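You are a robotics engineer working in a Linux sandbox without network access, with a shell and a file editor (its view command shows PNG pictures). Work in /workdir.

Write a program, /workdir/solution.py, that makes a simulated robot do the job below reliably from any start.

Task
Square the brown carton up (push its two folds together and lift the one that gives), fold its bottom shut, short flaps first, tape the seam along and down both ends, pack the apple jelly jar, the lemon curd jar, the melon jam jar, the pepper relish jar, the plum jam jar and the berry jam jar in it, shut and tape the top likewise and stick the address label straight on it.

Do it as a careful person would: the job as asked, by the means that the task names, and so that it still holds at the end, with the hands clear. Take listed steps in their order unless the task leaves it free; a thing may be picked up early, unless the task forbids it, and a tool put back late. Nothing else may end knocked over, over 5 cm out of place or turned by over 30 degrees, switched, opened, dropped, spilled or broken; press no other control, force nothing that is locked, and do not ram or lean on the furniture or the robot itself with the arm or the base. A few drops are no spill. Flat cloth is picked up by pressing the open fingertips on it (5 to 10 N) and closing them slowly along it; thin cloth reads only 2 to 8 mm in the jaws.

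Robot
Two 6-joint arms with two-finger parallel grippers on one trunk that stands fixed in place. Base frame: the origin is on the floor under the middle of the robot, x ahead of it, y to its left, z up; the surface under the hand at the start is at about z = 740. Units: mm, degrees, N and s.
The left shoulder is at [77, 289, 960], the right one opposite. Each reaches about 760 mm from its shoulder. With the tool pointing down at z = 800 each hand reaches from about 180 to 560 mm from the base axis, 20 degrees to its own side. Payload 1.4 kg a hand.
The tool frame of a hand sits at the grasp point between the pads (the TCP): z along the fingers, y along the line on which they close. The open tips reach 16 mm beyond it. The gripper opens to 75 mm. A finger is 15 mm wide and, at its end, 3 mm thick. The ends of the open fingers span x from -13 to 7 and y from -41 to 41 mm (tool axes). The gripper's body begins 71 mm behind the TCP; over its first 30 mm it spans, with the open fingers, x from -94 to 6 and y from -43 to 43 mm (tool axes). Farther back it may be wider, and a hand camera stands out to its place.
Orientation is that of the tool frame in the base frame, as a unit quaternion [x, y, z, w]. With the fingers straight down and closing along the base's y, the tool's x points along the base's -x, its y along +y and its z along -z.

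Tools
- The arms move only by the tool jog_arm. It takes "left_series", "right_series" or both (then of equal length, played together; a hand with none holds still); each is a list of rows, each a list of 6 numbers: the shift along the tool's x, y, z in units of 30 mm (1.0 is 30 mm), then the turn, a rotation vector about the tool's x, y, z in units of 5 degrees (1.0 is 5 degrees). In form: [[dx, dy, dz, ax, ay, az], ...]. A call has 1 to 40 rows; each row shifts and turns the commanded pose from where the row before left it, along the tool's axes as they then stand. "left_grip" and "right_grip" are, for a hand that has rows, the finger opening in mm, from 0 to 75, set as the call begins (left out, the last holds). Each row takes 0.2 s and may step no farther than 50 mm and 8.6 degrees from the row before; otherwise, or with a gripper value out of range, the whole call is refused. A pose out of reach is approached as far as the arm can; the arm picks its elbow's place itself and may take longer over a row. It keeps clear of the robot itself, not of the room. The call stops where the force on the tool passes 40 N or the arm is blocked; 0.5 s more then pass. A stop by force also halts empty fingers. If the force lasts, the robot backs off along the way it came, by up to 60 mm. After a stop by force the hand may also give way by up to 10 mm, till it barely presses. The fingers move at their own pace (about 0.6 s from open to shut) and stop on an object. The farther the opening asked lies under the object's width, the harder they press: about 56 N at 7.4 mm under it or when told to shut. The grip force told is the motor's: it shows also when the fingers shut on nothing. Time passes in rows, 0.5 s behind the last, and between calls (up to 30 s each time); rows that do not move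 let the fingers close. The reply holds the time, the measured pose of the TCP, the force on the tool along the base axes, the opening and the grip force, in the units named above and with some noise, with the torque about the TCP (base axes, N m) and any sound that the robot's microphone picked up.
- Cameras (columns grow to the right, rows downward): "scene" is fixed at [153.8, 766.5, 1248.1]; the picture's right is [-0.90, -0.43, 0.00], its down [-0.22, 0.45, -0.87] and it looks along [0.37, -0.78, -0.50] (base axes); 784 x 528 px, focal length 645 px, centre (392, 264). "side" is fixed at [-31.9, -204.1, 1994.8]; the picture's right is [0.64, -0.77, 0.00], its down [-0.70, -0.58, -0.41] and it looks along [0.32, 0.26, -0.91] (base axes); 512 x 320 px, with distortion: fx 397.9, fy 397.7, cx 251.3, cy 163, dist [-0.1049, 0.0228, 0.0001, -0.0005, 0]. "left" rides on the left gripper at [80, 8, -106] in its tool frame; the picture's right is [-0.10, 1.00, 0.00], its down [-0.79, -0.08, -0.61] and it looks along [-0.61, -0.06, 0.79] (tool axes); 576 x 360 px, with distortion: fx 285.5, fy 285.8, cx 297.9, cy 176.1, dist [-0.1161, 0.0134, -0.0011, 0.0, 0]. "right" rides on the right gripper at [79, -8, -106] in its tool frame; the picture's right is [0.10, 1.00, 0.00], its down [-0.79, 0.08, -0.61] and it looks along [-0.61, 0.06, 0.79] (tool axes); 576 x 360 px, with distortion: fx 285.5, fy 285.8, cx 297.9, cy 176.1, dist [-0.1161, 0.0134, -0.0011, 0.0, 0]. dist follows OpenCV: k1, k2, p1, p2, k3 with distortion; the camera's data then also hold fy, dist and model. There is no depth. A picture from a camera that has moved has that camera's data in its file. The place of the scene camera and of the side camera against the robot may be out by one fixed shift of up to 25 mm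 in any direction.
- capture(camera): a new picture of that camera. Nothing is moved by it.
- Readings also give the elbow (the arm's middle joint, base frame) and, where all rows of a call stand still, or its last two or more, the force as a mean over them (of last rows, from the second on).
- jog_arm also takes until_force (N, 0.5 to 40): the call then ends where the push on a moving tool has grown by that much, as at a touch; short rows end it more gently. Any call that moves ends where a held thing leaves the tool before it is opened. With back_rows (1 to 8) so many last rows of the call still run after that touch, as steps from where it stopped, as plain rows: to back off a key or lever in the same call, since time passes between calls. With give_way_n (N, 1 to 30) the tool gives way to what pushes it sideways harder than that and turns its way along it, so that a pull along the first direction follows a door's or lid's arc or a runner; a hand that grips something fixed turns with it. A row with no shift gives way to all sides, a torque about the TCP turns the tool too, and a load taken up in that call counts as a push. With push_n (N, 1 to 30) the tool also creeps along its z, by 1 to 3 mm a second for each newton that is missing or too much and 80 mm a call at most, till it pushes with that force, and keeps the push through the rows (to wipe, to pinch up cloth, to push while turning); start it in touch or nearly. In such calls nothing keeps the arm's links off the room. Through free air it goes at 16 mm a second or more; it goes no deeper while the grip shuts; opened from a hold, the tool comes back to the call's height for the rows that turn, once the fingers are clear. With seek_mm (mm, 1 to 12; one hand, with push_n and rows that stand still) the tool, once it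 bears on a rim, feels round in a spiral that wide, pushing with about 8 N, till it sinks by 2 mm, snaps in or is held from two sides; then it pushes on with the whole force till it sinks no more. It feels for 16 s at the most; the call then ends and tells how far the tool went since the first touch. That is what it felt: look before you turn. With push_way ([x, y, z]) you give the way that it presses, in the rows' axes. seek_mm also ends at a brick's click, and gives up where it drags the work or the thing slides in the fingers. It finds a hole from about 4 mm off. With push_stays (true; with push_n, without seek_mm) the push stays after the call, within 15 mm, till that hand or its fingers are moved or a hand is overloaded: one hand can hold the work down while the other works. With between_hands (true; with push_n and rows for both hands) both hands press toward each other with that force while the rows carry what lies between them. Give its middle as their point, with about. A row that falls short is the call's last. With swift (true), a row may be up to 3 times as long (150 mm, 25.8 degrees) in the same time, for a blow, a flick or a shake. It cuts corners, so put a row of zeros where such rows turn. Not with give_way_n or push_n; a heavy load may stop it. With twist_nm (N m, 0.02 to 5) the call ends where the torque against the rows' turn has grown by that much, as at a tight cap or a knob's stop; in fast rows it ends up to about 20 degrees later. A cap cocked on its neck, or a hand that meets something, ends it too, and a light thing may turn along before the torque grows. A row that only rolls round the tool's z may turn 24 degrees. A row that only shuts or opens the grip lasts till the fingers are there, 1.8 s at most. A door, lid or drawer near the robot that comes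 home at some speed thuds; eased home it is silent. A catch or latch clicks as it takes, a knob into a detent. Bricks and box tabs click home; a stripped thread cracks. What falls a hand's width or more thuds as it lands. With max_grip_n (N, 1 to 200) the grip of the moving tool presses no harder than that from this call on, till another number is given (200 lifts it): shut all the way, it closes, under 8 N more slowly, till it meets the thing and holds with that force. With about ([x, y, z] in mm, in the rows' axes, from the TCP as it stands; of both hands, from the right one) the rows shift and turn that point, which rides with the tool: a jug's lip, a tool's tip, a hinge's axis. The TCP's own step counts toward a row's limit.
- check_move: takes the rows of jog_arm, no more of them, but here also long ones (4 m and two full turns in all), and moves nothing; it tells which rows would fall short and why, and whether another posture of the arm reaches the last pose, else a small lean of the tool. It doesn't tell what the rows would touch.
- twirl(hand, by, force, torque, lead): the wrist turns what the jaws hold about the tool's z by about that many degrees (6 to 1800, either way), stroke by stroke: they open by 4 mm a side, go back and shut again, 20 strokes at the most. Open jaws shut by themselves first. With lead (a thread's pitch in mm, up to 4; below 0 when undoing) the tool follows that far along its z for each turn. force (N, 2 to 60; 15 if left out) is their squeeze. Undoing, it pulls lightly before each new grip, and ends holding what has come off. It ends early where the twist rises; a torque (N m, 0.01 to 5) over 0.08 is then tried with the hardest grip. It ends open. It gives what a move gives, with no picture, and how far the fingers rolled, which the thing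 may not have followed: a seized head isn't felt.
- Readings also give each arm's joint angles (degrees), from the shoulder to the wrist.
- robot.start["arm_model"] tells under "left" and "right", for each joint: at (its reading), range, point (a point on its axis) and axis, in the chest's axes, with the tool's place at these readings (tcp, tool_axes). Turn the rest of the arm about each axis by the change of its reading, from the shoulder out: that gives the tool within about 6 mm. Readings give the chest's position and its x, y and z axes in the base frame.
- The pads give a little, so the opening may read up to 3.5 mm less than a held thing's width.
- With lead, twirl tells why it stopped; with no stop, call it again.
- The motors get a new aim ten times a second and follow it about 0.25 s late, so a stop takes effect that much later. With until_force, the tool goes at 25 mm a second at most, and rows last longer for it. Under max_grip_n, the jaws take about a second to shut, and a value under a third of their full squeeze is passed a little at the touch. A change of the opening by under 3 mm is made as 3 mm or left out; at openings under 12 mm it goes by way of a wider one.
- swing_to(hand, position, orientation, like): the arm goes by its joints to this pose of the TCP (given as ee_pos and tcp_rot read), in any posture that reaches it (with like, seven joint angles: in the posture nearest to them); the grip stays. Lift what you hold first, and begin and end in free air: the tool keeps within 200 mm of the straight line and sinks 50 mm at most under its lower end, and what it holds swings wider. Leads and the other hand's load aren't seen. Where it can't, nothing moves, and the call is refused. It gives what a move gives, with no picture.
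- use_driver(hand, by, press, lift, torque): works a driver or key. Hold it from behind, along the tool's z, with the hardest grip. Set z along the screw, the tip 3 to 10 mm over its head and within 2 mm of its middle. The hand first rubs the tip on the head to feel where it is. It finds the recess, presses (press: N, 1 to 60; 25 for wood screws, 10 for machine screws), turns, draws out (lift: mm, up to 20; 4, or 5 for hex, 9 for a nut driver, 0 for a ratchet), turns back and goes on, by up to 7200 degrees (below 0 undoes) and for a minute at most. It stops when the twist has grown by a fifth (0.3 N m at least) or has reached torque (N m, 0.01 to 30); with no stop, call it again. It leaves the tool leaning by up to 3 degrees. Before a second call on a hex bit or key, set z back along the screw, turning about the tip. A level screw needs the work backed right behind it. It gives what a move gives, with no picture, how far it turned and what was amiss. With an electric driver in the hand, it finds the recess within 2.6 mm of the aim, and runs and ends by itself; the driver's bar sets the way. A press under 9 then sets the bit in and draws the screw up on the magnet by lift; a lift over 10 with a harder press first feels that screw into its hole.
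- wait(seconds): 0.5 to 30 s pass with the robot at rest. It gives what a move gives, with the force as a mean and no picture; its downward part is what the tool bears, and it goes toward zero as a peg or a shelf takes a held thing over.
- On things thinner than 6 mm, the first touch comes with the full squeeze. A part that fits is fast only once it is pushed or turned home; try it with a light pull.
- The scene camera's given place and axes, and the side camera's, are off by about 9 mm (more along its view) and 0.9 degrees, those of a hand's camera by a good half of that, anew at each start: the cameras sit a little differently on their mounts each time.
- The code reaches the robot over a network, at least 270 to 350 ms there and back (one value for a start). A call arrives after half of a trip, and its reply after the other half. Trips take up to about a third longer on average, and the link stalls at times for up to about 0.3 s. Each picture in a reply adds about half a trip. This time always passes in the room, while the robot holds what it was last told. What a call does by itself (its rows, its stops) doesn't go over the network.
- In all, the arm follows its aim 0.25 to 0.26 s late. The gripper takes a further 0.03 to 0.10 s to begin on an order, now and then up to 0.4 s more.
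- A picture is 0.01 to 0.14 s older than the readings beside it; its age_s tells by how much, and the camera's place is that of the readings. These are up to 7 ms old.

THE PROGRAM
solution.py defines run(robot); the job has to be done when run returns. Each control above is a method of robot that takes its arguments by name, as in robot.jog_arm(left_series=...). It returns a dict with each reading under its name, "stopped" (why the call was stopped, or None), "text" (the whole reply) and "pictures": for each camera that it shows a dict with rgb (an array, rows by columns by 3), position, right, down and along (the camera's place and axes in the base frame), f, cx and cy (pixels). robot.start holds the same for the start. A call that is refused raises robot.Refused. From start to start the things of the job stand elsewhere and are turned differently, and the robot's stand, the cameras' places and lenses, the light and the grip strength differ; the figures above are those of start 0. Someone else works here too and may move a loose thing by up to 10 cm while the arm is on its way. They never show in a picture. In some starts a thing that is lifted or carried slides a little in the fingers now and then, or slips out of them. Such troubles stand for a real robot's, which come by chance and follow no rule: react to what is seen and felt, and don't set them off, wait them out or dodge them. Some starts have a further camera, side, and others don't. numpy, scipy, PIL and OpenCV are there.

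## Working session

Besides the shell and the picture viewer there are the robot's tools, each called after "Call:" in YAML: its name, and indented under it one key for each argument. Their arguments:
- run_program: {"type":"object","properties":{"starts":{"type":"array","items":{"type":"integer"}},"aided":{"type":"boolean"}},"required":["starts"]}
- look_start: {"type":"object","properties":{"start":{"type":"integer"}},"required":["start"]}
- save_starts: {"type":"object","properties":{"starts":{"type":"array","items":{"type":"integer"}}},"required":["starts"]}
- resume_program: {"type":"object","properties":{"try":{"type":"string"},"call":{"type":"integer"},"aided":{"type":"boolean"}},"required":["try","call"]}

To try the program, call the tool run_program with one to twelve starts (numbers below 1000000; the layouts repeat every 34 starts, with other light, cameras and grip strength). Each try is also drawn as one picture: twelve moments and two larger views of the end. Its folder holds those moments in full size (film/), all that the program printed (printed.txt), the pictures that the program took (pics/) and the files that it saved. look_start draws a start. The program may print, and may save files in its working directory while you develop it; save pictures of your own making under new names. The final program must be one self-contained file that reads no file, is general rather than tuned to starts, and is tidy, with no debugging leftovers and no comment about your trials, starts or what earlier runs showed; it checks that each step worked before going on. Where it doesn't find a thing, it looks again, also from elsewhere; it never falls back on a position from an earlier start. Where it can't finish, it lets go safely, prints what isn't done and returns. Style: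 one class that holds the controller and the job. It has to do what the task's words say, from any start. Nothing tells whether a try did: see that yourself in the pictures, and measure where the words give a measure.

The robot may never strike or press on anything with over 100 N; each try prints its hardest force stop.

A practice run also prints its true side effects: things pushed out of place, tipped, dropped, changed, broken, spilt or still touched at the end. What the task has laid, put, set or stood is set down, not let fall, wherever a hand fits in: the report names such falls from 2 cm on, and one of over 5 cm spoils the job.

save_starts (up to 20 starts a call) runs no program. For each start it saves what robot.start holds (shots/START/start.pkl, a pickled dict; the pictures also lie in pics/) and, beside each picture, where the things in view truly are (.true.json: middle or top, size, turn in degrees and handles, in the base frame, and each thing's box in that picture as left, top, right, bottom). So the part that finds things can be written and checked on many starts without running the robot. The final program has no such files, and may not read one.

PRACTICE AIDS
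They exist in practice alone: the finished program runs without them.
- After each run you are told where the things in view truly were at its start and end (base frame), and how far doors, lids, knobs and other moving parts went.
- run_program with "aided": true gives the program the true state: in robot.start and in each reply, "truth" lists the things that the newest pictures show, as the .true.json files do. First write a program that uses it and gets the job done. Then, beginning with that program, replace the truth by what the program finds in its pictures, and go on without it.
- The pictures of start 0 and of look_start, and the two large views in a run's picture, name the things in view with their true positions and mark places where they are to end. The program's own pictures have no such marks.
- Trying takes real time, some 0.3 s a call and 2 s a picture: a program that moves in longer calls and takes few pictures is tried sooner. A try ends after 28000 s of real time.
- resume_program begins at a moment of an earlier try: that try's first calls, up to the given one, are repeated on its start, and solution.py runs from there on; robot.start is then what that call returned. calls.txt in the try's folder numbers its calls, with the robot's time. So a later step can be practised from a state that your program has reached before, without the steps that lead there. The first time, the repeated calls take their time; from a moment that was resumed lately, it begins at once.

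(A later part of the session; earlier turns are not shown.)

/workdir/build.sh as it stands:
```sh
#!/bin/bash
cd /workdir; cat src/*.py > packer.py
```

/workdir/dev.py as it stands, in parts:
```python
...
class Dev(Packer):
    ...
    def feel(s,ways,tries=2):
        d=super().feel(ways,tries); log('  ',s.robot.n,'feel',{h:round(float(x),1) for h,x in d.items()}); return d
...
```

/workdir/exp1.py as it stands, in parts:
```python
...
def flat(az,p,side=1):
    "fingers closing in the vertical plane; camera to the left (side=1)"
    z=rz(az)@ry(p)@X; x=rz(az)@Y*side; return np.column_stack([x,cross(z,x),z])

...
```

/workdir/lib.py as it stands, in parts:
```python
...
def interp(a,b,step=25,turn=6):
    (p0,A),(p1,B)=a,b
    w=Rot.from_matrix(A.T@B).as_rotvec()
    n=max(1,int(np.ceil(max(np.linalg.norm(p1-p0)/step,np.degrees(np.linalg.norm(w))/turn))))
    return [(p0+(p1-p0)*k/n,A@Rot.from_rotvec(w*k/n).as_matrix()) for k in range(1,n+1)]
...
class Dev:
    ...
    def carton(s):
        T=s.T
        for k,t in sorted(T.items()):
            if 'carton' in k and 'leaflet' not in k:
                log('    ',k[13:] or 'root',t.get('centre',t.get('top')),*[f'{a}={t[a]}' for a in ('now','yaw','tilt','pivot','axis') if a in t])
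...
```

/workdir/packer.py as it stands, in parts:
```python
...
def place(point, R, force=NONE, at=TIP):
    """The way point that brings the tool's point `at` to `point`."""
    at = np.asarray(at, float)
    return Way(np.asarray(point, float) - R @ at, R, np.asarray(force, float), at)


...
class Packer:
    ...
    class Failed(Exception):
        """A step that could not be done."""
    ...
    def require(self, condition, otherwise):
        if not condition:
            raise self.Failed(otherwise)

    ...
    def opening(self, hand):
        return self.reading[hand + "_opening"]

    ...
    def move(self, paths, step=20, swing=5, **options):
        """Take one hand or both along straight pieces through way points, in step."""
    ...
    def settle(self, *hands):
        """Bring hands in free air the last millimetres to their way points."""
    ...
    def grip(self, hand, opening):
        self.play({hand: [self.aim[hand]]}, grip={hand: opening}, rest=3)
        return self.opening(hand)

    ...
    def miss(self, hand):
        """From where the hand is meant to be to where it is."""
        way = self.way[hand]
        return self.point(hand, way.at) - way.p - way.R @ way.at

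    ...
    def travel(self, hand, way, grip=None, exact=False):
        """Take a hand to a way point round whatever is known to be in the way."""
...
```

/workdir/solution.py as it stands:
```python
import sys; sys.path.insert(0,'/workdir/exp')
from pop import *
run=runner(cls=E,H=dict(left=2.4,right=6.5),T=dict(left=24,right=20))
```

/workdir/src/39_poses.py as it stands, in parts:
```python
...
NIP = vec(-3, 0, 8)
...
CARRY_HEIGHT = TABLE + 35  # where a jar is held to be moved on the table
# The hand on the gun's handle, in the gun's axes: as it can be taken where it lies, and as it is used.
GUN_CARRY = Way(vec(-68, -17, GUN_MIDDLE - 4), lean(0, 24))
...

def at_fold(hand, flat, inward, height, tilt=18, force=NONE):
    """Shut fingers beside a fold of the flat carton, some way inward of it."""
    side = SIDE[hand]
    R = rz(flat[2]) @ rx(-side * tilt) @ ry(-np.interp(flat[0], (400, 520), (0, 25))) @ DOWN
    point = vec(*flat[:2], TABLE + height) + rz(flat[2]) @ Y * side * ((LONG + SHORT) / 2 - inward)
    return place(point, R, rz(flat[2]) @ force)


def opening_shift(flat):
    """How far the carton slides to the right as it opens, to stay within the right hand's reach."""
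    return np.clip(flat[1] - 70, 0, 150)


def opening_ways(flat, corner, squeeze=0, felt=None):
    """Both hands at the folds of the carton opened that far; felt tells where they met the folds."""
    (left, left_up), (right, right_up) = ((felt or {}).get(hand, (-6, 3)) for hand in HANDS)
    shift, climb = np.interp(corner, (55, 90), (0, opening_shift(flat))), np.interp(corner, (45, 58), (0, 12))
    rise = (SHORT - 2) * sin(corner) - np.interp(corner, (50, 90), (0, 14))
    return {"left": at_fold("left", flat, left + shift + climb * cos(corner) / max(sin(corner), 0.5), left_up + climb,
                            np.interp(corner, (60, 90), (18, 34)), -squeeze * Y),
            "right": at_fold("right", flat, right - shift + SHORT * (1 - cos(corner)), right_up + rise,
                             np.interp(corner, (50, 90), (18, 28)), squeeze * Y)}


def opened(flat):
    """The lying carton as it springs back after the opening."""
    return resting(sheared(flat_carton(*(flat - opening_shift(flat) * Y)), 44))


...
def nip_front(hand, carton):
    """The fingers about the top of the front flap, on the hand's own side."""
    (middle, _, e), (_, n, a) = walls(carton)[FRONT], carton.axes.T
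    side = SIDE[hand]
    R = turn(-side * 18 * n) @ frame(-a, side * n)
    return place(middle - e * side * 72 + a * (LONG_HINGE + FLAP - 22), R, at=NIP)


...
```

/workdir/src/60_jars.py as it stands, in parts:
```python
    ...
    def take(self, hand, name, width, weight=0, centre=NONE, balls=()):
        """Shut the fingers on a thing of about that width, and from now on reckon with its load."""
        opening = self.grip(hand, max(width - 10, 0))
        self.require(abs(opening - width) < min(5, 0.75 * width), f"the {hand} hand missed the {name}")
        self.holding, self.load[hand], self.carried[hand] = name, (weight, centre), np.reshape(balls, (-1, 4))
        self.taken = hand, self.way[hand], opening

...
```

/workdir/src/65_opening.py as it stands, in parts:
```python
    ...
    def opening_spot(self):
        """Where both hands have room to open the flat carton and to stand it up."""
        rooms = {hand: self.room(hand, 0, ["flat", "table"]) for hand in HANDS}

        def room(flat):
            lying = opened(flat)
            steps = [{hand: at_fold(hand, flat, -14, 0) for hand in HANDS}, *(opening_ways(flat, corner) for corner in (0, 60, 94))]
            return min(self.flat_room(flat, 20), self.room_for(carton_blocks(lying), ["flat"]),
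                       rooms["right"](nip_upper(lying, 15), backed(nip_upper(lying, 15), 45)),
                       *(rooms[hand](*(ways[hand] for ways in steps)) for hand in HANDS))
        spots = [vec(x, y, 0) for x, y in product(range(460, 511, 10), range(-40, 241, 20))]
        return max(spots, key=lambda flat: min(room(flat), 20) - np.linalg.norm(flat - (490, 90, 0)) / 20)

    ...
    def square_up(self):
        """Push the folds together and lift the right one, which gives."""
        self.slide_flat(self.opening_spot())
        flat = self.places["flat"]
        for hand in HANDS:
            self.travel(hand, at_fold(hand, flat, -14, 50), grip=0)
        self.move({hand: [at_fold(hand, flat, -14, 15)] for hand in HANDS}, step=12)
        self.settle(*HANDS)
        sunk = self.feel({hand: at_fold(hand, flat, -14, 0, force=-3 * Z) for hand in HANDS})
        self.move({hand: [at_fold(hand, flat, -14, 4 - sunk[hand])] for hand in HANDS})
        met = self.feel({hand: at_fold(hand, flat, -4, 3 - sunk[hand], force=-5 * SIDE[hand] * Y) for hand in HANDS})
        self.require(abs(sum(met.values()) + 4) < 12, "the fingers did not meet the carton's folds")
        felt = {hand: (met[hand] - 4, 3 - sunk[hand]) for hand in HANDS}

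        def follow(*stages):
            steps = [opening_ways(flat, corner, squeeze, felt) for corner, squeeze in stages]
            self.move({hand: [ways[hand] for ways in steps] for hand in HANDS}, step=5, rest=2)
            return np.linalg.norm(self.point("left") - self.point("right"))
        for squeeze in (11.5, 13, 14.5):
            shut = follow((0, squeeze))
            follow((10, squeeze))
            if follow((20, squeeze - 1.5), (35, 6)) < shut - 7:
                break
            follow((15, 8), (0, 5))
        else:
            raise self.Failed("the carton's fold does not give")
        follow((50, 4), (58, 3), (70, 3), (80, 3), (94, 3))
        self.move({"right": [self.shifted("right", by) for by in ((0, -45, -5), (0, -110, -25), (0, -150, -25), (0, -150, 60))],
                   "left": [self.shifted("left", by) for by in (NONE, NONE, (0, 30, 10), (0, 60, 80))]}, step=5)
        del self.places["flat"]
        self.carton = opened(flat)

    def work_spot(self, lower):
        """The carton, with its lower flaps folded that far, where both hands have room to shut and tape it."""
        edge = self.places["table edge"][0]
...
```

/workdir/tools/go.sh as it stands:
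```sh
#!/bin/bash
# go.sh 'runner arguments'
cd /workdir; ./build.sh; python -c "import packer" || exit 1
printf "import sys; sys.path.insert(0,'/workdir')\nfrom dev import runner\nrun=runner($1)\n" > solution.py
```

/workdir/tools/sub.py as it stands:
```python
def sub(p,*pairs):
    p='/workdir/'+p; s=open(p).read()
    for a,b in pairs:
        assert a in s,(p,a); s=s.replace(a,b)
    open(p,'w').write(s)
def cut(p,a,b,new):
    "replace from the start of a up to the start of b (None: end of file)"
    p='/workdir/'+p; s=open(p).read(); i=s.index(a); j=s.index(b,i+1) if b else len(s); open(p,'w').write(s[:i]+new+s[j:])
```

```bash
cd /workdir
python - <<'E'
import sys; sys.path.insert(0,'tools')
from sub import *
cut('src/39_poses.py',"def at_fold(","def opening_shift",'''def at_fold(hand, flat, inward, up, lean_more=0, squeeze=0, press=0):
    """A fingertip at a crease of the flat carton, or some way inward of it and above it."""
    (height, tilt, opening), side = AT_FOLD[hand], SIDE[hand]
    R = rz(flat[2]) @ rx(-side * (tilt + lean_more)) @ ry(-np.interp(flat[0], (400, 520), (0, 25))) @ DOWN
    outward = rz(flat[2]) @ Y * side
    point = vec(*flat[:2], TABLE + height + up) + outward * ((LONG + SHORT) / 2 - inward)
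    return place(point, R, -outward * squeeze - Z * press, (4, -side * (opening / 2 + 3), 16))


''')
cut('src/39_poses.py',"def opening_ways(","def opened",'''def opening_ways(flat, corner, squeeze=0, felt=None):
    """Both hands at the folds of the carton opened that far; felt tells where they met the folds."""
    (left, left_up), (right, right_up) = ((felt or {}).get(hand, (0, 0)) for hand in HANDS)
    shift, climb = np.interp(corner, (55, 90), (0, opening_shift(flat))), np.interp(corner, (45, 58), (0, 12))
    rise, hard = SHORT * sin(corner) - np.interp(corner, (50, 90), (0, 12)), max(squeeze - 12, 0)
    return {"left": at_fold("left", flat, left + shift + climb * cos(corner) / max(sin(corner), 0.5), left_up + climb,
                            np.interp(corner, (60, 90), (0, 10)), squeeze - hard / 2, 0.7 * hard),
            "right": at_fold("right", flat, right - shift + SHORT * (1 - cos(corner)) * (1 - min(hard, 3) / 5), right_up + rise,
                             np.interp(corner, (10, 23, 50, 90), (0, 22, 22, 10)), squeeze, hard / 5)}


''')
sub('src/39_poses.py',("# The hand on the gun's handle","""# The folds give only when pushed at the level of their creases. With the outer finger on the table,
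# the inner one is at that height above it when the hand has that tilt and opening.
AT_FOLD = {"left": (4.0, 24, 4.0), "right": (8.7, 20, 19.4)}
# The hand on the gun's handle"""))
cut('src/65_opening.py',"        for hand in HANDS:\n            self.travel(hand, at_fold(hand, flat, -14, 50)","        self.move({\"right\": [self.shifted",'''        for hand in HANDS:
            self.travel(hand, at_fold(hand, flat, -12, 50), grip=AT_FOLD[hand][2])
        self.move({hand: [at_fold(hand, flat, -10, 12)] for hand in HANDS}, step=12)
        self.settle(*HANDS)
        sunk = self.feel({hand: at_fold(hand, flat, -8, 0, press=3) for hand in HANDS})
        self.require(max(map(abs, sunk.values())) < 8, "the fingers did not come down beside the carton")
        inward = {"left": 12, "right": -8}
        self.move({hand: [at_fold(hand, flat, inward[hand], -sunk[hand], 0, squeeze, 3 - SIDE[hand]) for squeeze in (0, 3, 6)]
                   for hand in HANDS}, step=3, rest=2)
        felt = {hand: (inward[hand] - SIDE[hand] * rz(flat[2])[:, 1] @ self.miss(hand), -sunk[hand]) for hand in HANDS}
        self.require(abs(felt["left"][0] + felt["right"][0]) < 9, "the fingers did not meet the carton's folds")

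        def span():
            return self.point("left", self.way["left"].at) - self.point("right", self.way["right"].at)

        def follow(*stages):
            steps = [opening_ways(flat, corner, squeeze, felt) for corner, squeeze in stages]
            self.move({hand: [ways[hand] for ways in steps] for hand in HANDS}, step=5, rest=2)
        shut = np.linalg.norm(span())
        follow((0, 7), (10, 8), (23, 9))
        for squeeze in (12, 15, 18, 21, 23.5, 26):
            follow((23, squeeze))
            if np.linalg.norm(span()) < shut - 3:
                break
        else:
            follow((23, 9), (10, 7), (0, 4), (0, 0))
            raise self.Failed("the carton's fold does not give")
        stages = (35, 6), (50, 4), (58, 3), (70, 3), (80, 3)
        follow(*(stage for stage in stages if SHORT * sin(stage[0]) > -span()[2]), (94, 3))
''')
sub('src/65_opening.py',("at_fold(hand, flat, -14, 0) for hand in HANDS}, *(opening_ways(flat, corner) for corner in (0, 60, 94))]","at_fold(hand, flat, -12, 0) for hand in HANDS}, *(opening_ways(flat, corner) for corner in (23, 60, 94))]"),
("rooms = {hand: self.room(hand, 0, [\"flat\", \"table\"]) for hand in HANDS}","rooms = {hand: self.room(hand, AT_FOLD[hand][2], [\"flat\", \"table\"]) for hand in HANDS}"))
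E
tools/go.sh "upto=7,strict=True,verbose=1"
```

```text
(no output)
```

Call:
resume_program:
  try: "084_start0"
  call: 173
  aided: true

```text
start 0: the program ran to its end; ended at 723 s after 86 calls; force stops 0; side effects: none; picture: runs/095_start0/film.png
truly, at the start (base frame, mm): brown carton middle [380.0, 230.0, 742.0], turned -90.0 degrees; apple jelly jar middle [265.0, -85.0, 761.0], turned -99.0 degrees; brown carton inside top [335.0, 230.0, 818.0], turned -90.0 degrees; lemon curd jar middle [234.0, -181.0, 761.0], turned -174.0 degrees; melon jam jar middle [347.0, -85.0, 761.0], turned -81.0 degrees; pepper relish jar middle [356.0, -225.0, 761.0], turned -9.0 degrees; plum jam jar middle [450.0, -66.0, 761.0], turned -143.0 degrees; berry jam jar middle [552.0, 11.0, 761.0], turned 52.0 degrees; address label middle [550.0, -160.0, 815.0], turned -90.0 degrees; brown carton back bottom flap middle [291.0, 80.0, 751.0], turned to 0.0 degrees (shut 90.0, open 0.0); brown carton back wall middle [380.0, 80.0, 751.0], turned to 178.0 degrees (shut 90.0, open 0.0); brown carton right bottom flap middle [295.0, 50.0, 744.0], turned to -0.0 degrees (shut 90.0, open 0.0); brown carton right wall middle [380.0, 50.0, 744.0], turned to 2.0 degrees (shut 90.0, open 0.0); brown carton front bottom flap middle [291.0, 230.0, 742.0], turned to 0.0 degrees (shut 90.0, open 0.0); brown carton back top flap middle [469.0, 80.0, 751.0], turned to 0.0 degrees (shut 90.0, open 0.0); brown carton left bottom flap middle [295.0, 260.0, 748.0], turned to 0.0 degrees (shut 90.0, open 0.0)
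truly, at the end (base frame, mm): brown carton middle [357.0, -33.0, 866.0], turned -81.0 degrees; apple jelly jar middle [366.0, -499.0, 761.0], turned 151.0 degrees; brown carton inside top [433.0, -21.0, 911.0], turned -81.0 degrees; lemon curd jar middle [443.0, -419.0, 761.0], turned 96.0 degrees; melon jam jar middle [363.0, -413.0, 761.0], turned -131.0 degrees; pepper relish jar middle [286.0, -572.0, 761.0], turned -38.0 degrees; plum jam jar middle [279.0, -496.0, 761.0], turned 86.0 degrees; berry jam jar middle [281.0, -402.0, 761.0], turned 62.0 degrees; address label middle [550.0, -160.0, 815.0], turned -90.0 degrees; brown carton right bottom flap middle [439.0, -176.0, 950.0], turned to 12.7 degrees (shut 90.0, open 0.0); brown carton back bottom flap middle [487.0, -122.0, 955.0], turned to -10.1 degrees (shut 90.0, open 0.0); brown carton left bottom flap middle [404.0, 27.0, 951.0], turned to 0.6 degrees (shut 90.0, open 0.0); brown carton front bottom flap middle [354.0, -33.0, 955.0], turned to -5.2 degrees (shut 90.0, open 0.0); brown carton right wall middle [434.0, -183.0, 866.0], turned to 44.2 degrees (shut 90.0, open 0.0); brown carton back wall middle [481.0, -123.0, 866.0], turned to 135.8 degrees (shut 90.0, open 0.0); brown carton left wall middle [404.0, 27.0, 866.0], turned to 44.2 degrees (shut 90.0, open 0.0)
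truly, parts that move: brown carton back bottom flap turns from 90 (shut) to 0 (open) degrees: 0 at the start, -24.1 to 1.2 on the way, -10.1 at the end; brown carton back wall turns from 90 (shut) to 0 (open) degrees: 178 at the start, 78 to 178 on the way, 135.8 at the end; brown carton right bottom flap turns from 90 (shut) to 0 (open) degrees: -0 at the start, -0 to 29.9 on the way, 12.7 at the end; brown carton right wall turns from 90 (shut) to 0 (open) degrees: 2 at the start, 2 to 102 on the way, 44.2 at the end; brown carton front bottom flap turns from 90 (shut) to 0 (open) degrees: 0 at the start, -17.4 to 0.1 on the way, -5.2 at the end; brown carton back top flap turns from 90 (shut) to 0 (open) degrees: 0 at the start, 0 to 0.1 on the way, 0.1 at the end; brown carton left bottom flap turns from 90 (shut) to 0 (open) degrees: 0 at the start, 0 to 2.7 on the way, 0.6 at the end; brown carton right top flap turns from 90 (shut) to 0 (open) degrees: -0 at the start, -0 to 0.4 on the way, 0.4 at the end
```

```bash
cd /workdir; cat runs/095_start0/log.txt | cut -c1-170 | grep -v "park:\|inspect:\|slide:\|approach:" | tail -80
```

```text
resumed /workdir/runs/084_start0/2.state 0.6
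== 2 square the carton up
   177 flat 0.79 0.91
   177 locate flat 36 True [374.6 155.2   0.5] moved [-0.5 -1.4  0.1] err [-1.6 -1.5  0.3]
   183 feel {'left': -2.7, 'right': -0.6}
   191 flat 0.72 0.89
   191 locate flat 36 True [482.3 167.    1.1] moved [2.3 7.  1.1] err [ 0.8 -3.1 -0.1]
       192 square_up:1627 l [478.6 360.8 796. ] miss [-0.1  1.8  2. ] op 4.0
       193 square_up:1627 r [484.7 -26.5 797.2] miss [-1.2 -1.5 -1.5] op 19.1
       194 square_up:1628 l [477.9 358.7 757.7] miss [-0.8  1.8  1.7] op 4.0 r [484.9 -26.2 760.6] miss [-1.  -3.2 -0.1] op 19.1
       195 square_up:1629 l [479.1 358.1 756.1] miss [0.4 1.1 0.1] op 4.0 r [487.  -22.8 761.1] miss [1.1 0.2 0.4] op 19.1
       196 square_up:1630 l [477.9 356.5 746.9] miss [-0.8  1.5  2.9] op 4.0 r [484.4 -23.4 750.1] miss [-1.4 -2.4  1.4] op 19.1
       197 square_up:1630 l [477.8 356.3 747.4] miss [-1.   1.3  0.5] op 4.0 r [484.3 -23.4 750.1] miss [-1.5 -2.5  0.1] op 18.8
   197 feel {'left': -3.4, 'right': -1.4}
       198 square_up:1633 l [477.6 334.1 747.2] miss [-1.6 -0.9 -0.2] op 3.6 r [484.5 -24.1 749.9] miss [-1.4 -3.1 -0.2] op 18.5
       199 follow:1643 l [476.2 332.7 746.9] miss [-3.  -1.5 -0.4] op 3.3 r [488.5 -19.5 799.8] miss [ 2.8 -7.4 -8.9] op 18.5
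       200 follow:1643 l [475.6 332.8 746.8] miss [-3.6 -1.3 -0.6] op 3.0 r [491.6 -15.9 806.8] miss [ 5.9 -3.8 -2. ] op 18.5
       201 follow:1643 l [472.4 235.2 753.3] miss [-8.6 -2.8 -6.1] op 4.0 r [483.9  49.1 896.4] miss [-0.8  9.7  8.6] op 18.8
       203 square_up:1655 r [ 484.7 -113.3  939.3] miss [-0.  -2.7 -8.4] op 19.1 l [478.7 297.5 835.4] miss [-2.2 -0.4 -3.9] op 4.0
   T end [484.9  75.6 796.8] yaw 2.0 tilt 0 corner 45 lb=0 lt=0
   cpu 7.42
MARK 3 call 205 t 569.6
== 3 stand the carton up
   210 carton 36 0.77
   E 210 track [483.9  74.5 796.9] yaw 2.0 corner 45 [1.  5.8 3.8 1.9]
   T track [485.1  75.3 797. ] yaw 2.1 tilt 0 corner 45 bb=0 bt=0 lb=0 rb=0
       212 stand_up:1675 r [344.8  24.6 860.5] miss [ 1.4  0.7 -1.4] op 39.9
       213 stand_up:1675 r [343.4  21.1 858.5] miss [-0.  -2.9 -3.4] op 39.9
       214 stand_up:1675 r [344.2  24.2 862.1] miss [0.8 0.2 0.1] op 39.9
       215 stand_up:1676 r [381.2  48.9 853.7] miss [0.9 1.1 1.8] op 39.9
       216 take:1440 r [383.6  47.7 853.5] miss [ 3.3 -0.1  1.7] op 2.6
   216 take right carton 2.6 miss [ 3.3 -0.1  1.7]
       217 stand_up:1678 r [430.2 -96.8 974. ] miss [-2.7 -0.6 -7. ] op 2.6
       218 stand_up:1680 r [431.6 -96.6 971.8] miss [-1.2 -0.3  4.8] op 2.6
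       219 release:1447 r [431.3 -95.9 971.5] miss [-1.6  0.4  4.5] op 29.7
       220 stand_up:1683 r [ 426.4 -121.6 1013.5] miss [-0.5 -0.4 -0.4] op 29.7
   T end [373.2 -79.3 866. ] yaw 0.3 tilt 0 corner 45 bb=1 fb=0 lb=0 rb=0
   cpu 3.97
MARK 4 call 222 t 622.1
== 4 lay the tape gun ready
   226 gun 0.8 0.85
   226 locate gun 36 True [403.4 455.3   5.8] moved [ 0.3  2.3 -2.2] err [4.  1.5 0.6]
   228 gun 0.77 0.89
   228 locate gun 24 True [403.4 454.9   4.9] moved [ 0.  -0.4 -1. ] err [ 4.1  1.1 -0.3]
       229 take_gun:1771 l [344.  430.8 752.7] miss [-2.3 -2.2  1.1] op 74.6
       230 take_gun:1771 l [347.1 432.9 751.5] miss [ 0.8 -0.  -0.1] op 74.6
       231 take:1440 l [347.  433.6 751.4] miss [ 0.7  0.6 -0.2] op 21.8
   231 take left gun 21.8 miss [-0.8 -0.  -1.3]
       232 take_gun:1774 l [346.  432.6 771.2] miss [-0.3 -0.4 -0.4] op 21.8
       233 put_gun:1778 l [344.  462.3 772. ] miss [-2.1  1.5  0.4] op 21.8
       234 put_gun:1778 l [346.3 463.1 771.8] miss [0.2 2.2 0.2] op 21.8
       235 put_gun:1778 l [345.4 461.4 771. ] miss [-0.7  0.6 -0.7] op 21.8
       236 set_down:1451 l [343.9 458.5 759.2] miss [-2.1 -2.3 -0.4] op 21.8
       237 set_down:1453 l [342.5 457.2 751.7] miss [-3.6 -3.6  2.1] op 21.8
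       238 release:1447 l [342.4 457.7 752.6] miss [-3.7 -3.1  3. ] op 74.9
       239 put_gun:1781 l [349.4 460.9 827.4] miss [3.4 0.1 0.8] op 74.9
   T end [372.2 -79.9 866. ] yaw 0.7 tilt 0 corner 45 bb=1 fb=0 rb=0 rt=0
   cpu 4.04
MARK 5 call 241 t 668.4
== 5 fold the bottom's right flap
   245 carton 36 0.74
   E 245 track [373.7 -80.5 866.5] yaw 0.3 corner 45 [ 1.3  0.3 -1.3  3.1]
   T track [372.8 -79.5 866. ] yaw 0.4 tilt 0 corner 45 bb=1 fb=0 lb=0 rb=0
       247 nip:1688 l [ 321.5   56.4 1012.9] miss [ 3.3 -2.  -0.9] op 36.0
       248 nip:1688 l [ 318.    58.  1013.5] miss [-0.1 -0.4 -0.3] op 36.0
       249 nip:1689 l [320.6  49.8 996.6] miss [ 2.4  5.3 25.6] op 35.6
       250 take:1440 l [326.7  44.7 995.8] miss [ 8.4  0.2 24.8] op 2.3
   250 take left carton's flap 2.3 miss [ 8.4  0.2 24.8]
       251 fold_short_flap:1708 r [ 348.9 -217.7  973.6] miss [-0.   0.4 -2.4] op 0.0
       252 fold_short_flap:1708 r [ 347.7 -217.7  974.5] miss [-1.2  0.4 -1.5] op 0.0
       253 fold_short_flap:1708 r [ 347.6 -217.7  973.8] miss [-1.3  0.4 -2.2] op 0.0
       255 fold_short_flap:1711 r [396.6 -81.6 922.2] miss [-4.3 -4.  35.4] op 0.0
       256 fold_short_flap:1713 r [ 396.6 -150.2  980.8] miss [-4.8 -0.8 -4.8] op 0.0
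       257 release:1447 l [322.8  44.5 965.4] miss [ 4.6  0.  -5.6] op 35.6
       258 fold_short_flap:1715 l [ 317.8   60.  1018.7] miss [-0.4  0.1  0.1] op 35.6
   258 TROUBLE fold the bottom's right flap a short flap does not go down
     at ['<lambda>:1991', 'fold_short_flap:1717', 'require:923']
   T trouble [416.  -76.  866.1] yaw 8.8 tilt 0 corner 44 bb=-10 fb=-5 lb=1 rb=13
```

```bash
cd /workdir; python - <<'E'
import sys; sys.path.insert(0,'tools')
from sub import *
sub('src/39_poses.py',("""    return place(middle - e * side * 72 + a * (LONG_HINGE + FLAP - 22), R, at=NIP)""","""    aside = np.interp(90 + side * (carton.corner - 90), (42, 80), (45, 72))
    return place(middle - e * side * aside + a * (LONG_HINGE + FLAP - 22), R, at=NIP)"""))
sub('src/60_jars.py',("""        opening = self.grip(hand, max(width - 10, 0))
""","""        self.require(np.linalg.norm(self.miss(hand)) < 13, f"the {hand} hand's fingers did not get about the {name}")
        opening = self.grip(hand, max(width - 10, 0))
"""))
E
tools/go.sh "upto=11,strict=True,verbose=2,split=True"
```

```text
(no output)
```

Call:
resume_program:
  try: "095_start0"
  call: 241
  aided: true

```text
start 0: the program ran to its end; ended at 727 s after 33 calls; force stops 0; side effects: parcel right bottom is still touched; parcel front bottom is still touched; picture: runs/096_start0/film.png
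truly, at the start (base frame, mm): brown carton middle [380.0, 230.0, 742.0], turned -90.0 degrees; apple jelly jar middle [265.0, -85.0, 761.0], turned -99.0 degrees; brown carton inside top [335.0, 230.0, 818.0], turned -90.0 degrees; lemon curd jar middle [234.0, -181.0, 761.0], turned -174.0 degrees; melon jam jar middle [347.0, -85.0, 761.0], turned -81.0 degrees; pepper relish jar middle [356.0, -225.0, 761.0], turned -9.0 degrees; plum jam jar middle [450.0, -66.0, 761.0], turned -143.0 degrees; berry jam jar middle [552.0, 11.0, 761.0], turned 52.0 degrees; address label middle [550.0, -160.0, 815.0], turned -90.0 degrees; brown carton back bottom flap middle [291.0, 80.0, 751.0], turned to 0.0 degrees (shut 90.0, open 0.0); brown carton back wall middle [380.0, 80.0, 751.0], turned to 178.0 degrees (shut 90.0, open 0.0); brown carton right bottom flap middle [295.0, 50.0, 744.0], turned to -0.0 degrees (shut 90.0, open 0.0); brown carton right wall middle [380.0, 50.0, 744.0], turned to 2.0 degrees (shut 90.0, open 0.0); brown carton front bottom flap middle [291.0, 230.0, 742.0], turned to 0.0 degrees (shut 90.0, open 0.0); brown carton back top flap middle [469.0, 80.0, 751.0], turned to 0.0 degrees (shut 90.0, open 0.0); brown carton left bottom flap middle [295.0, 260.0, 748.0], turned to 0.0 degrees (shut 90.0, open 0.0)
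truly, at the end (base frame, mm): brown carton middle [333.0, -21.0, 866.0], turned -88.0 degrees; apple jelly jar middle [366.0, -499.0, 761.0], turned 151.0 degrees; brown carton inside top [410.0, -19.0, 911.0], turned -88.0 degrees; lemon curd jar middle [443.0, -419.0, 761.0], turned 96.0 degrees; melon jam jar middle [363.0, -413.0, 761.0], turned -131.0 degrees; pepper relish jar middle [286.0, -572.0, 761.0], turned -38.0 degrees; plum jam jar middle [279.0, -496.0, 761.0], turned 86.0 degrees; berry jam jar middle [281.0, -402.0, 761.0], turned 62.0 degrees; address label middle [550.0, -160.0, 815.0], turned -90.0 degrees; brown carton right bottom flap middle [408.0, -93.0, 947.0], turned to 25.9 degrees (shut 90.0, open 0.0); brown carton front bottom flap middle [331.0, -21.0, 955.0], turned to -3.5 degrees (shut 90.0, open 0.0); brown carton right wall middle [412.0, -109.0, 866.0], turned to 102.3 degrees (shut 90.0, open 0.0); brown carton left bottom flap middle [404.0, 104.0, 951.0], turned to 0.0 degrees (shut 90.0, open 0.0); brown carton back bottom flap middle [482.0, 16.0, 955.0], turned to 0.5 degrees (shut 90.0, open 0.0); brown carton left wall middle [404.0, 104.0, 866.0], turned to 102.3 degrees (shut 90.0, open 0.0); brown carton back wall middle [482.0, 16.0, 866.0], turned to 77.7 degrees (shut 90.0, open 0.0)
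truly, parts that move: brown carton back bottom flap turns from 90 (shut) to 0 (open) degrees: 0 at the start, -9.1 to 1.2 on the way, 0.5 at the end; brown carton back wall turns from 90 (shut) to 0 (open) degrees: 178 at the start, 73.8 to 178 on the way, 77.7 at the end; brown carton right bottom flap turns from 90 (shut) to 0 (open) degrees: -0 at the start, -0 to 25.9 on the way, 25.9 at the end; brown carton right wall turns from 90 (shut) to 0 (open) degrees: 2 at the start, 2 to 106.2 on the way, 102.3 at the end; brown carton front bottom flap turns from 90 (shut) to 0 (open) degrees: 0 at the start, -3.5 to 0.1 on the way, -3.5 at the end; brown carton back top flap turns from 90 (shut) to 0 (open) degrees: 0 at the start, 0 to 0.1 on the way, 0.1 at the end; brown carton left bottom flap turns from 90 (shut) to 0 (open) degrees: 0 at the start, 0 to 0 on the way, 0 at the end; brown carton left wall turns from 90 (shut) to 0 (open) degrees: 2 at the start, 2 to 106.2 on the way, 102.3 at the end
```

```bash
cd /workdir; cat > tools/lg.sh <<'E'
#!/bin/bash
# lg.sh [run] [n]: compact log of the latest run
d=${1:-$(ls -d /workdir/runs/*_start* | tail -1)}; [ -d "$d" ] || d=$(ls -d /workdir/runs/$d* | tail -1)
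sed 's/np.float64//g; s/  */ /g; s/\[ /[/g; s/fold_//; s/ tilt 0//' $d/log.txt | grep -v "park:\|inspect:\| jar [0-9]\|^ cpu\|^ [0-9]* \(gun\|flat\|label\) [0-9]" | cut -c1-${3:-170} | tail -${2:-70}
E
chmod +x tools/lg.sh; tools/lg.sh 096 90
```

```text
resumed /workdir/runs/095_start0/5.state 0.6
== 5 fold the bottom's right flap
 245 carton 36 0.74
 E 245 track [373.5 -80.8 866.5] yaw 0.3 corner 45 [1.1 0.2 -1.4 3.1]
 T track [373.2 -79.3 866. ] yaw 0.3 corner 45 bb=1 fb=0 lb=0 rb=0
 247 nip:1690 l [321.1 31.3 1011.9] miss [2.9 -1.8 -1.9] op 36.0
 248 nip:1690 l [317.7 32.4 1013.9] miss [-0.5 -0.7 0.1] op 36.0
 249 nip:1691 l [317.9 18.6 970.8] miss [-0.3 -0.6 -0.2] op 36.0
 250 take:1442 l [317.9 18.2 970.4] miss [-0.3 -0.9 -0.6] op 2.6
 250 take left carton's flap 2.6 miss [-0.3 -0.9 -0.6]
 251 short_flap:1710 r [348.4 -218.5 974. ] miss [-0.1 -0.2 -2. ] op 0.0
 T [376. -78.8 866.3] yaw -0.3 corner 46 bb=1 fb=0 lb=0 rb=0
 253 short_flap:1710 r [346.8 -216.6 974.4] miss [-1.7 1.6 -1.6] op 0.0
 T [376. -78.7 866.3] yaw -0.3 corner 46 bb=1 fb=0 lb=0 rb=0
 255 short_flap:1710 r [347.5 -216.9 974.8] miss [-1. 1.3 -1.2] op 0.0
 T [376. -78.7 866.3] yaw -0.3 corner 46 bb=1 fb=0 lb=0 rb=0
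 257 short_flap:1713 r [372.4 -194.4 976.4] miss [2.6 2.7 0.4] op 0.0
 T [376. -78.8 866.3] yaw -0.3 corner 46 bb=1 fb=0 lb=0 rb=0
 259 short_flap:1713 r [397.5 -153.2 976.2] miss [-0.2 3. -0.4] op 0.0
 T [396.3 -45.5 866. ] yaw 0.6 corner 75 bb=1 fb=-1 lb=0 rb=6
 261 short_flap:1713 r [399.4 -137.7 973.6] miss [-1.5 0.1 -3. ] op 0.0
 T [398.4 -31.9 866.1] yaw 0.6 corner 85 bb=1 fb=-1 lb=0 rb=8
 263 short_flap:1713 r [397.7 -118.1 971.9] miss [-3.4 3.3 -3.4] op 0.0
 T [397.7 -14.2 866.1] yaw 0.6 corner 99 bb=1 fb=-1 lb=0 rb=10
 265 short_flap:1713 r [401.5 -107.7 967.6] miss [0.5 -1.8 -2.4] op 0.0
 T [395.3 -4.8 866.1] yaw 0.7 corner 106 bb=1 fb=-1 lb=0 rb=11
 267 short_flap:1713 r [402.2 -103.4 966.5] miss [1.3 -11. 5.7] op 0.0
 T [397.7 -4.2 866. ] yaw 0.9 corner 106 bb=1 fb=-2 lb=0 rb=15
 269 short_flap:1713 r [410.6 -95.9 958.8] miss [9.8 -16.9 15.1] op 0.0
 T [403. -2.2 866.1] yaw 1.9 corner 104 bb=1 fb=-3 lb=0 rb=21
 271 short_flap:1713 r [415.9 -93.9 950.8] miss [15.1 -20.7 22.4] op 0.0
 T [404.6 -1.1 866. ] yaw 2.2 corner 102 bb=1 fb=-4 lb=0 rb=25
 !! 273 ['right hand out of reach, approached as far as the arm can: row 1 (row 1: the arm would meet the other arm; short by 10.0 mm and 0.0 degrees)']
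 273 TROUBLE fold the bottom's right flap a place was out of reach
 at ['<lambda>:1993', 'short_flap:1713', 'go:1045', 'move:1025', 'play:1013']
 T trouble [404.5 -0.7 866. ] yaw 2.2 corner 102 bb=0 fb=-4 lb=0 rb=26
```

```bash
cd /workdir; cat runs/041_start0/solution.py | cut -c1-250; cut -c1-200 runs/041_start0/log.txt | tail -24; echo; cat runs/042_start0/solution.py | cut -c1-250; cut -c1-200 runs/042_start0/log.txt | tail -22; cut -c1-200 runs/039_start0/log.txt | tail -22
```

```text
import sys; sys.path.insert(0,'/workdir')
from exp1 import *
@safe
def run(robot):
    d=Dev(robot,'039_start0/pinch'); at=vec(-3,0,8)
    d.go(R,place([330,-260,1020],lean(20,35)))
    d.go(L,d.shifted(L,[0,0,8]),d.shifted(L,[-15,-65,8]),d.shifted(L,[-15,-65,0]),step=8); d.see('moved'); d.mark('pinch')
    o,F,th=tube(d.T); e,n,a=F.T
    B=o+210*e+a*47.5
    def tip(th,phi,r=62,off=0,F=0,G=0):
        s=cos(th)*e+sin(th)*n; inn=-(sin(th)*e-cos(th)*n)
        u=a*cos(phi)+inn*sin(phi); w=inn*cos(phi)-a*sin(phi)
        return place(B+s*80+u*r-w*(9+off),aimed(np.interp(th,[45,90],[45,70]),np.interp(phi,[0,90],[45,25]),-inn),w*F+inn*G,at=CORE)
    log(margin(R,[tip(t,0) for t in (46,60,90)]+[tip(90,p) for p in (45,90,120)]))
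    d.swing({R:tip(th,0,off=30)},grip={R:0}); d.settle(R)
    for t,p,f,g in ((th,0,1,0),(60,3,2,0),(75,7,3,0),(86,10,3,0),(90,20,4,0),(90,30,4,0),(90,50,4,0.5),(90,70,4,1),(90,85,4,2),(90,100,4,2),(90,115,4,1),(90,130,4,0)):
        d.go(R,tip(t,p,F=f,G=g),step=6); d.see((t,p)); log('      F',force(d,R))
    d.go(R,*[tip(90,p) for p in (110,90,70,50,30)],step=6); d.see('back'); d.mark('flap1')
T (60, 3) root=[330.0, 23.0, 866.0] yaw=-88.0 tilt=90 bbf=0 bw=119 fbf=-1 lbf=0 lw=61 rbf=4 rw=61
      F [-0.1  0.4  1.3]
T (75, 7) root=[331.0, 23.0, 866.0] yaw=-88.0 tilt=90 bbf=0 bw=104 fbf=-1 lbf=0 lw=76 rbf=8 rw=76
      F [ 0.5  2.1 -0.2]
T (86, 10) root=[331.0, 23.0, 866.0] yaw=-88.0 tilt=90 bbf=0 bw=95 fbf=-1 lbf=0 lw=85 rbf=11 rw=85
      F [ 0.1  2.6 -0.7]
T (90, 20) root=[331.0, 24.0, 866.0] yaw=-88.0 tilt=90 bbf=0 bw=86 fbf=-1 lbf=0 lw=94 rbf=17 rw=94
      F [-0.   2.7 -1.6]
T (90, 30) root=[331.0, 24.0, 866.0] yaw=-88.0 tilt=90 bbf=0 bw=86 fbf=-1 lbf=0 lw=94 rbf=26 rw=94
      F [ 0.1  2.  -1.7]
T (90, 50) root=[331.0, 24.0, 866.0] yaw=-88.0 tilt=90 bbf=0 bw=86 fbf=-1 lbf=0 lw=94 rbf=44 rw=94
      F [ 0.5  1.8 -3. ]
T (90, 70) root=[332.0, 24.0, 866.0] yaw=-88.0 tilt=90 bbf=0 bw=87 fbf=-1 lbf=0 lw=93 rbf=61 rw=93
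      F [ 0.2  1.  -3.7]
T (90, 85) root=[332.0, 26.0, 866.0] yaw=-87.0 tilt=90 bbf=0 bw=88 fbf=-0 lbf=0 lw=92 rbf=62 rw=92
      F [  2.4   3.4 -10.3]
T (90, 100) root=[333.0, 30.0, 866.0] yaw=-86.0 tilt=90 bbf=0 bw=92 fbf=-1 lbf=0 lw=88 rbf=98 rw=88
      F [-1.2 -0.9 -1.4]
T (90, 115) root=[332.0, 28.0, 866.0] yaw=-87.0 tilt=90 bbf=0 bw=93 fbf=-1 lbf=0 rbf=110 rtf=1 rw=87
      F [-0.8 -1.9 -2.4]
T (90, 130) root=[330.0, 25.0, 866.0] yaw=-89.0 tilt=90 bbf=0 bw=93 fbf=-1 lbf=0 rbf=126 rtf=1 rw=87
      F [-1.4 -3.6 -0.9]
T back root=[330.0, 25.0, 866.0] yaw=-89.0 tilt=90 bbf=0 bw=93 fbf=-1 lbf=0 lw=87 rbf=100 rw=87
MARK flap1 call 147 t 271.2

import sys; sys.path.insert(0,'/workdir')
from exp1 import *
@safe
def run(robot):
    d=Dev(robot,'041_start0/flap1'); at=vec(-3,0,8)
    d.go(R,d.shifted(R,[-10,-90,50]))
    d.grip(L,40); d.go(L,d.shifted(L,[0,15,50]),place([340,260,1030],lean(0,20))); d.see('free'); c,e,n,a=boxof(d)
    def tip(h,p,**k):
        out=-e*SIDE[h]
        return flapway(c,out,a,105,47.5,p,aimed(-SIDE[h]*70,np.interp(p,[0,90],[45,20]),out),**k)
    P=c-77*n+e*75+a*(126-22); O=turn(n*20)@frame(-a,n)
    if O[:,0]@e<0: O=O@rz(180)
    log(margin(R,[place(P+Z*50,O,at=at),place(P,O,at=at)]))
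    d.swing({R:place(P+Z*50+e*15,O,at=at)},grip={R:40}); d.settle(R); d.go(R,place(P,O,at=at),step=10); log(d.grip(R,0)); d.see('pinch'); d.mark('pinchR')
    c,e,n,a=boxof(d)
    d.swing({L:tip(L,0,off=35)},grip={L:0}); d.settle(L)
    for p in (0,15,30,50,70,90,105,118):
        d.go(L,tip(L,p,F=min(3,p/8)),step=6); d.see(p); log('      F',force(d,L))
    d.go(L,*[tip(L,p) for p in (110,90,70,50,30)],step=6); d.see('back'); d.mark('shorts')
    def long(h,out,p,**k):
        return flapway(c,out,a,77,51.5,p,aimed(-SIDE[h]*75,35,-e*SIDE[h]),side=-e*SIDE[h]*55,r=60,**k)
    log(margin(L,[long(L,n,p,off=15) for p in (0,45,90)]))
    w=long(L,n,0,off=20); d.go(L,d.shifted(L,[0,10,50]),Way(w.p+Z*45,w.R),w,exact=True)
    for p in (0,15,30,50,70,85,92):
        d.go(L,long(L,n,p,F=min(5,p/6),off=-3),step=6); d.see(p); log('      F',force(d,L))
    d.mark('back')
    d.grip(R,40); d.go(R,d.shifted(R,[0,-15,45])); d.see('R free')
    w=long(R,-n,0,off=20); d.go(R,Way(w.p+Z*45,w.R),w,exact=True,grip=0)
    for p in (0,15,30,50,70,85,92):
        d.go(R,long(R,-n,p,F=min(5,p/6),off=-3),step=6); d.see(p); log('      F',force(d,R))
    d.mark('longs')
    d.move({L:[long(L,n,p) for p in (80,60,40)],R:[long(R,-n,p) for p in (80,60,40)]},step=5); d.move({h:[d.shifted(h,[-20,SIDE[h]*100,50])] for h in HANDS}); d.see('released'); d.mark('released')
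      F [ -1.1  -5.2 -13.5]
T 92 root=[310.0, 24.0, 865.0] yaw=-88.0 tilt=89 bbf=6 bw=91 fbf=3 lbf=61 lw=89 rbf=69 rw=89
      F [ -1.   -5.1 -13.7]
MARK back call 197 t 351.0
T R free root=[296.0, 4.0, 866.0] yaw=-82.0 tilt=90 bbf=6 bw=91 fbf=1 lbf=61 lw=89 rbf=69 rw=89
T 0 root=[296.0, 4.0, 866.0] yaw=-82.0 tilt=90 bbf=6 bw=91 fbf=4 lbf=61 lw=89 rbf=69 rw=89
      F [ 3.8  0.7 -1.4]
T 15 root=[313.0, -11.0, 866.0] yaw=-75.0 tilt=90 bbf=6 bw=91 fbf=4 lbf=61 lw=89 rbf=70 rw=89
      F [ 5.8  2.1 -2.5]
T 30 root=[330.0, -20.0, 866.0] yaw=-69.0 tilt=90 bbf=6 bw=91 fbf=5 lbf=61 lw=89 rbf=70 rw=89
      F [ 6.9  2.5 -3.3]
T 50 root=[338.0, -22.0, 866.0] yaw=-67.0 tilt=90 bbf=6 bw=90 fbf=5 lbf=61 lw=90 rbf=70 rw=90
      F [ 6.8  2.8 -5.9]
T 70 root=[341.0, -22.0, 866.0] yaw=-67.0 tilt=90 bbf=6 bw=90 fbf=5 lbf=61 lw=90 rbf=70 rw=90
      F [  7.3   2.9 -10. ]
T 85 root=[343.0, -21.0, 866.0] yaw=-67.0 tilt=90 bbf=6 bw=90 fbf=5 lbf=61 lw=90 rbf=70 rw=90
      F [  7.    2.7 -11.5]
T 92 root=[344.0, -20.0, 866.0] yaw=-67.0 tilt=90 bbf=6 bw=90 fbf=5 lbf=62 lw=90 rbf=70 rw=90
      F [  6.7   3.  -12.8]
MARK longs call 216 t 375.4
T released root=[347.0, -38.0, 866.0] yaw=-47.0 tilt=90 bbf=0 bw=93 fbf=1 lbf=62 lw=87 rbf=69 rw=87
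MARK released call 220 t 383.9
T (75, 7) root=[347.0, 89.0, 867.0] yaw=-88.0 tilt=90 bbf=-2 bw=113 fbf=-1 lbf=0 lw=67 rbf=10 rw=67
      F [0.4 2.1 0.3]
T (86, 12) root=[349.0, 92.0, 867.0] yaw=-87.0 tilt=90 bbf=-2 bw=106 fbf=-2 lbf=0 lw=74 rbf=15 rw=74
      F [ 0.6  3.4 -0.2]
T (90, 20) root=[349.0, 92.0, 867.0] yaw=-87.0 tilt=90 bbf=-3 bw=105 fbf=-2 lbf=0 lw=75 rbf=22 rw=75
      F [ 0.9  3.9 -1.9]
T (90, 30) root=[349.0, 92.0, 867.0] yaw=-87.0 tilt=90 bbf=-5 bw=104 fbf=-2 lbf=0 lw=76 rbf=28 rw=76
      F [ 0.9  4.  -2.7]
T (90, 50) root=[350.0, 92.0, 867.0] yaw=-87.0 tilt=90 bbf=-8 bw=101 fbf=-2 lbf=0 lw=79 rbf=44 rw=79
      F [ 1.7  3.1 -4. ]
T (90, 70) root=[356.0, 93.0, 867.0] yaw=-87.0 tilt=90 bbf=-9 bw=99 fbf=-3 lbf=0 lw=81 rbf=56 rw=81
      F [ 3.4  3.3 -7.2]
T (90, 90) root=[360.0, 92.0, 867.0] yaw=-87.0 tilt=90 bbf=-3 bw=93 fbf=-4 lbf=0 lw=87 rbf=78 rw=87
      F [ 3.2  0.4 -6.6]
MARK flap1 call 135 t 250.7
T back root=[352.0, 91.0, 867.0] yaw=-87.0 tilt=90 bbf=-2 bw=95 fbf=-2 lbf=0 lw=85 rbf=49 rw=85
T 130 root=[358.0, 91.0, 867.0] yaw=-87.0 tilt=90 bbf=-2 bw=93 fbf=-3 lbf=0 lw=87 rbf=85 rw=87
      F [  5.4  -0.5 -14. ]
T back root=[351.0, 91.0, 866.0] yaw=-87.0 tilt=90 bbf=-2 bw=94 fbf=-2 lbf=0 lw=86 rbf=63 rw=86
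[349.  196.2 866.2] [[ 0.  1. -0.]
 [-1.  0. -0.]
 [-0.  0.  1.]] 86.40000000000002
```

```bash
cd /workdir; sed -n 4,12p runs/039_start0/solution.py | cut -c1-250; sed -n 1,45p tools/fake.py | cut -c1-200
```

```text
    "force at the tool point from the servo lag"
    q=d.joints(h); tau=(d.aim[h]-q-FRICTION*d.sense[h])/GIVE; at=d.way[h].at
    J=np.array([torques(h,q,f,at) for f in np.eye(3)]).T; W=GIVE/FRICTION
    return np.linalg.lstsq(J*W[:,None],tau*W,rcond=None)[0]
@safe
def run(robot):
    d=Dev(robot,'036_start0/standing'); o,F,th=tube(d.T); e,n,a=F.T; at=vec(-3,0,8)
    d.go(R,place([400,-60,1030],lean(35,30)),place([370,-200,1020],lean(30,35)))
    P=o+e*35+a*(126-22); O=turn(n*-15)@frame(-a,n)
"""Offline check of the planners: perfect robot, places known."""
import sys,pickle,time,traceback; sys.path.insert(0,'/workdir')
from packer import *
np.set_printoptions(precision=0,suppress=True,linewidth=200)
LAY=pickle.load(open('/workdir/tmp/layouts.pkl','rb'))
class Rb:
    class Refused(Exception): pass
    def __init__(s,st): s.start=st
class Fake(Packer):
    def __init__(s,n,verbose=False):
        s.q={}; s.op={h:75. for h in HANDS}; s.n=n; s.verbose=verbose
        st=pickle.load(open(f'/workdir/shots/{n}/start.pkl','rb')); super().__init__(Rb(st))
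        s.rowsum=0; s.calls=0; s.pics=0; s.worst={}
    def joints(s,h):
        return s.q[h] if h in s.q else super().joints(h)
    def pose(s,h): return s.way[h][:2] if h in s.way else super().pose(h)
    def opening(s,h): return s.op[h]
    def low(s,k,v):
        if v<s.worst.get(k,(1e9,))[0]: s.worst[k]=(v,[f.name+':'+str(f.lineno) for f in traceback.extract_stack()[::-1] if f.filename.endswith('packer.py') and f.name not in('move','go','play','aims_a
    def aims_along(s,h,ways):
        s.pend=getattr(s,'pend',{}); s.pend[h]=list(ways); return super().aims_along(h,ways)
    def play(s,aims,grip=None,rest=1):
        s.calls+=1; s.rowsum+=max(map(len,aims.values()))+rest; pend=getattr(s,'pend',{}); s.pend={}
        for h,o in (grip or {}).items(): s.op[h]=o
        for h in aims: s.q[h]=s.meant[h]
        n=max([len(w) for w in pend.values()]+[0])
        for k in range(0,n,2):
            W={h:(pend[h][min(k,len(pend[h])-1)] if h in pend else s.way[h]) for h in HANDS}; A={}
            for h in HANDS:
                q,m=inverse(h,*W[h][:2]); A[h]=arm_balls(h,q,s.balls(h))
                if h in pend:
                    s.low('reach',m)
                    s.low('body',block_gap(A[h][:-3],stacked(ROBOT_BODY)))
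                    for name,(x,y,yaw) in s.places.items():
                        if name in(s.holding,'flat','table edge',getattr(s,'target',None)): continue
                        s.low(name if name not in JAR_HUES else 'jar',block_gap(A[h][:-3],stacked(placed_blocks(KINDS[name].solid,vec(x,y,0),rz(yaw)))))
            s.low('arms',gap(A['left'],A['right']))
    def settle(s,*h): s.calls+=1; s.rowsum+=3
    def look(s,*c): s.pics+=len(c); return []
    def locate(s,name,views,reach): s.target=name; return True
    def fitted(s,views,guess,reach): return guess,1.
    def take(s,hand,name,width,weight=0,centre=NONE,balls=()):
        s.op[hand]=width; s.holding,s.load[hand],s.carried[hand]=name,(weight,centre),np.reshape(balls,(-1,4))
    def feel(s,ways,tries=2):
        s.move({h:[w] for h,w in ways.items()},step=5); return dict.fromkeys(ways,0.)
```

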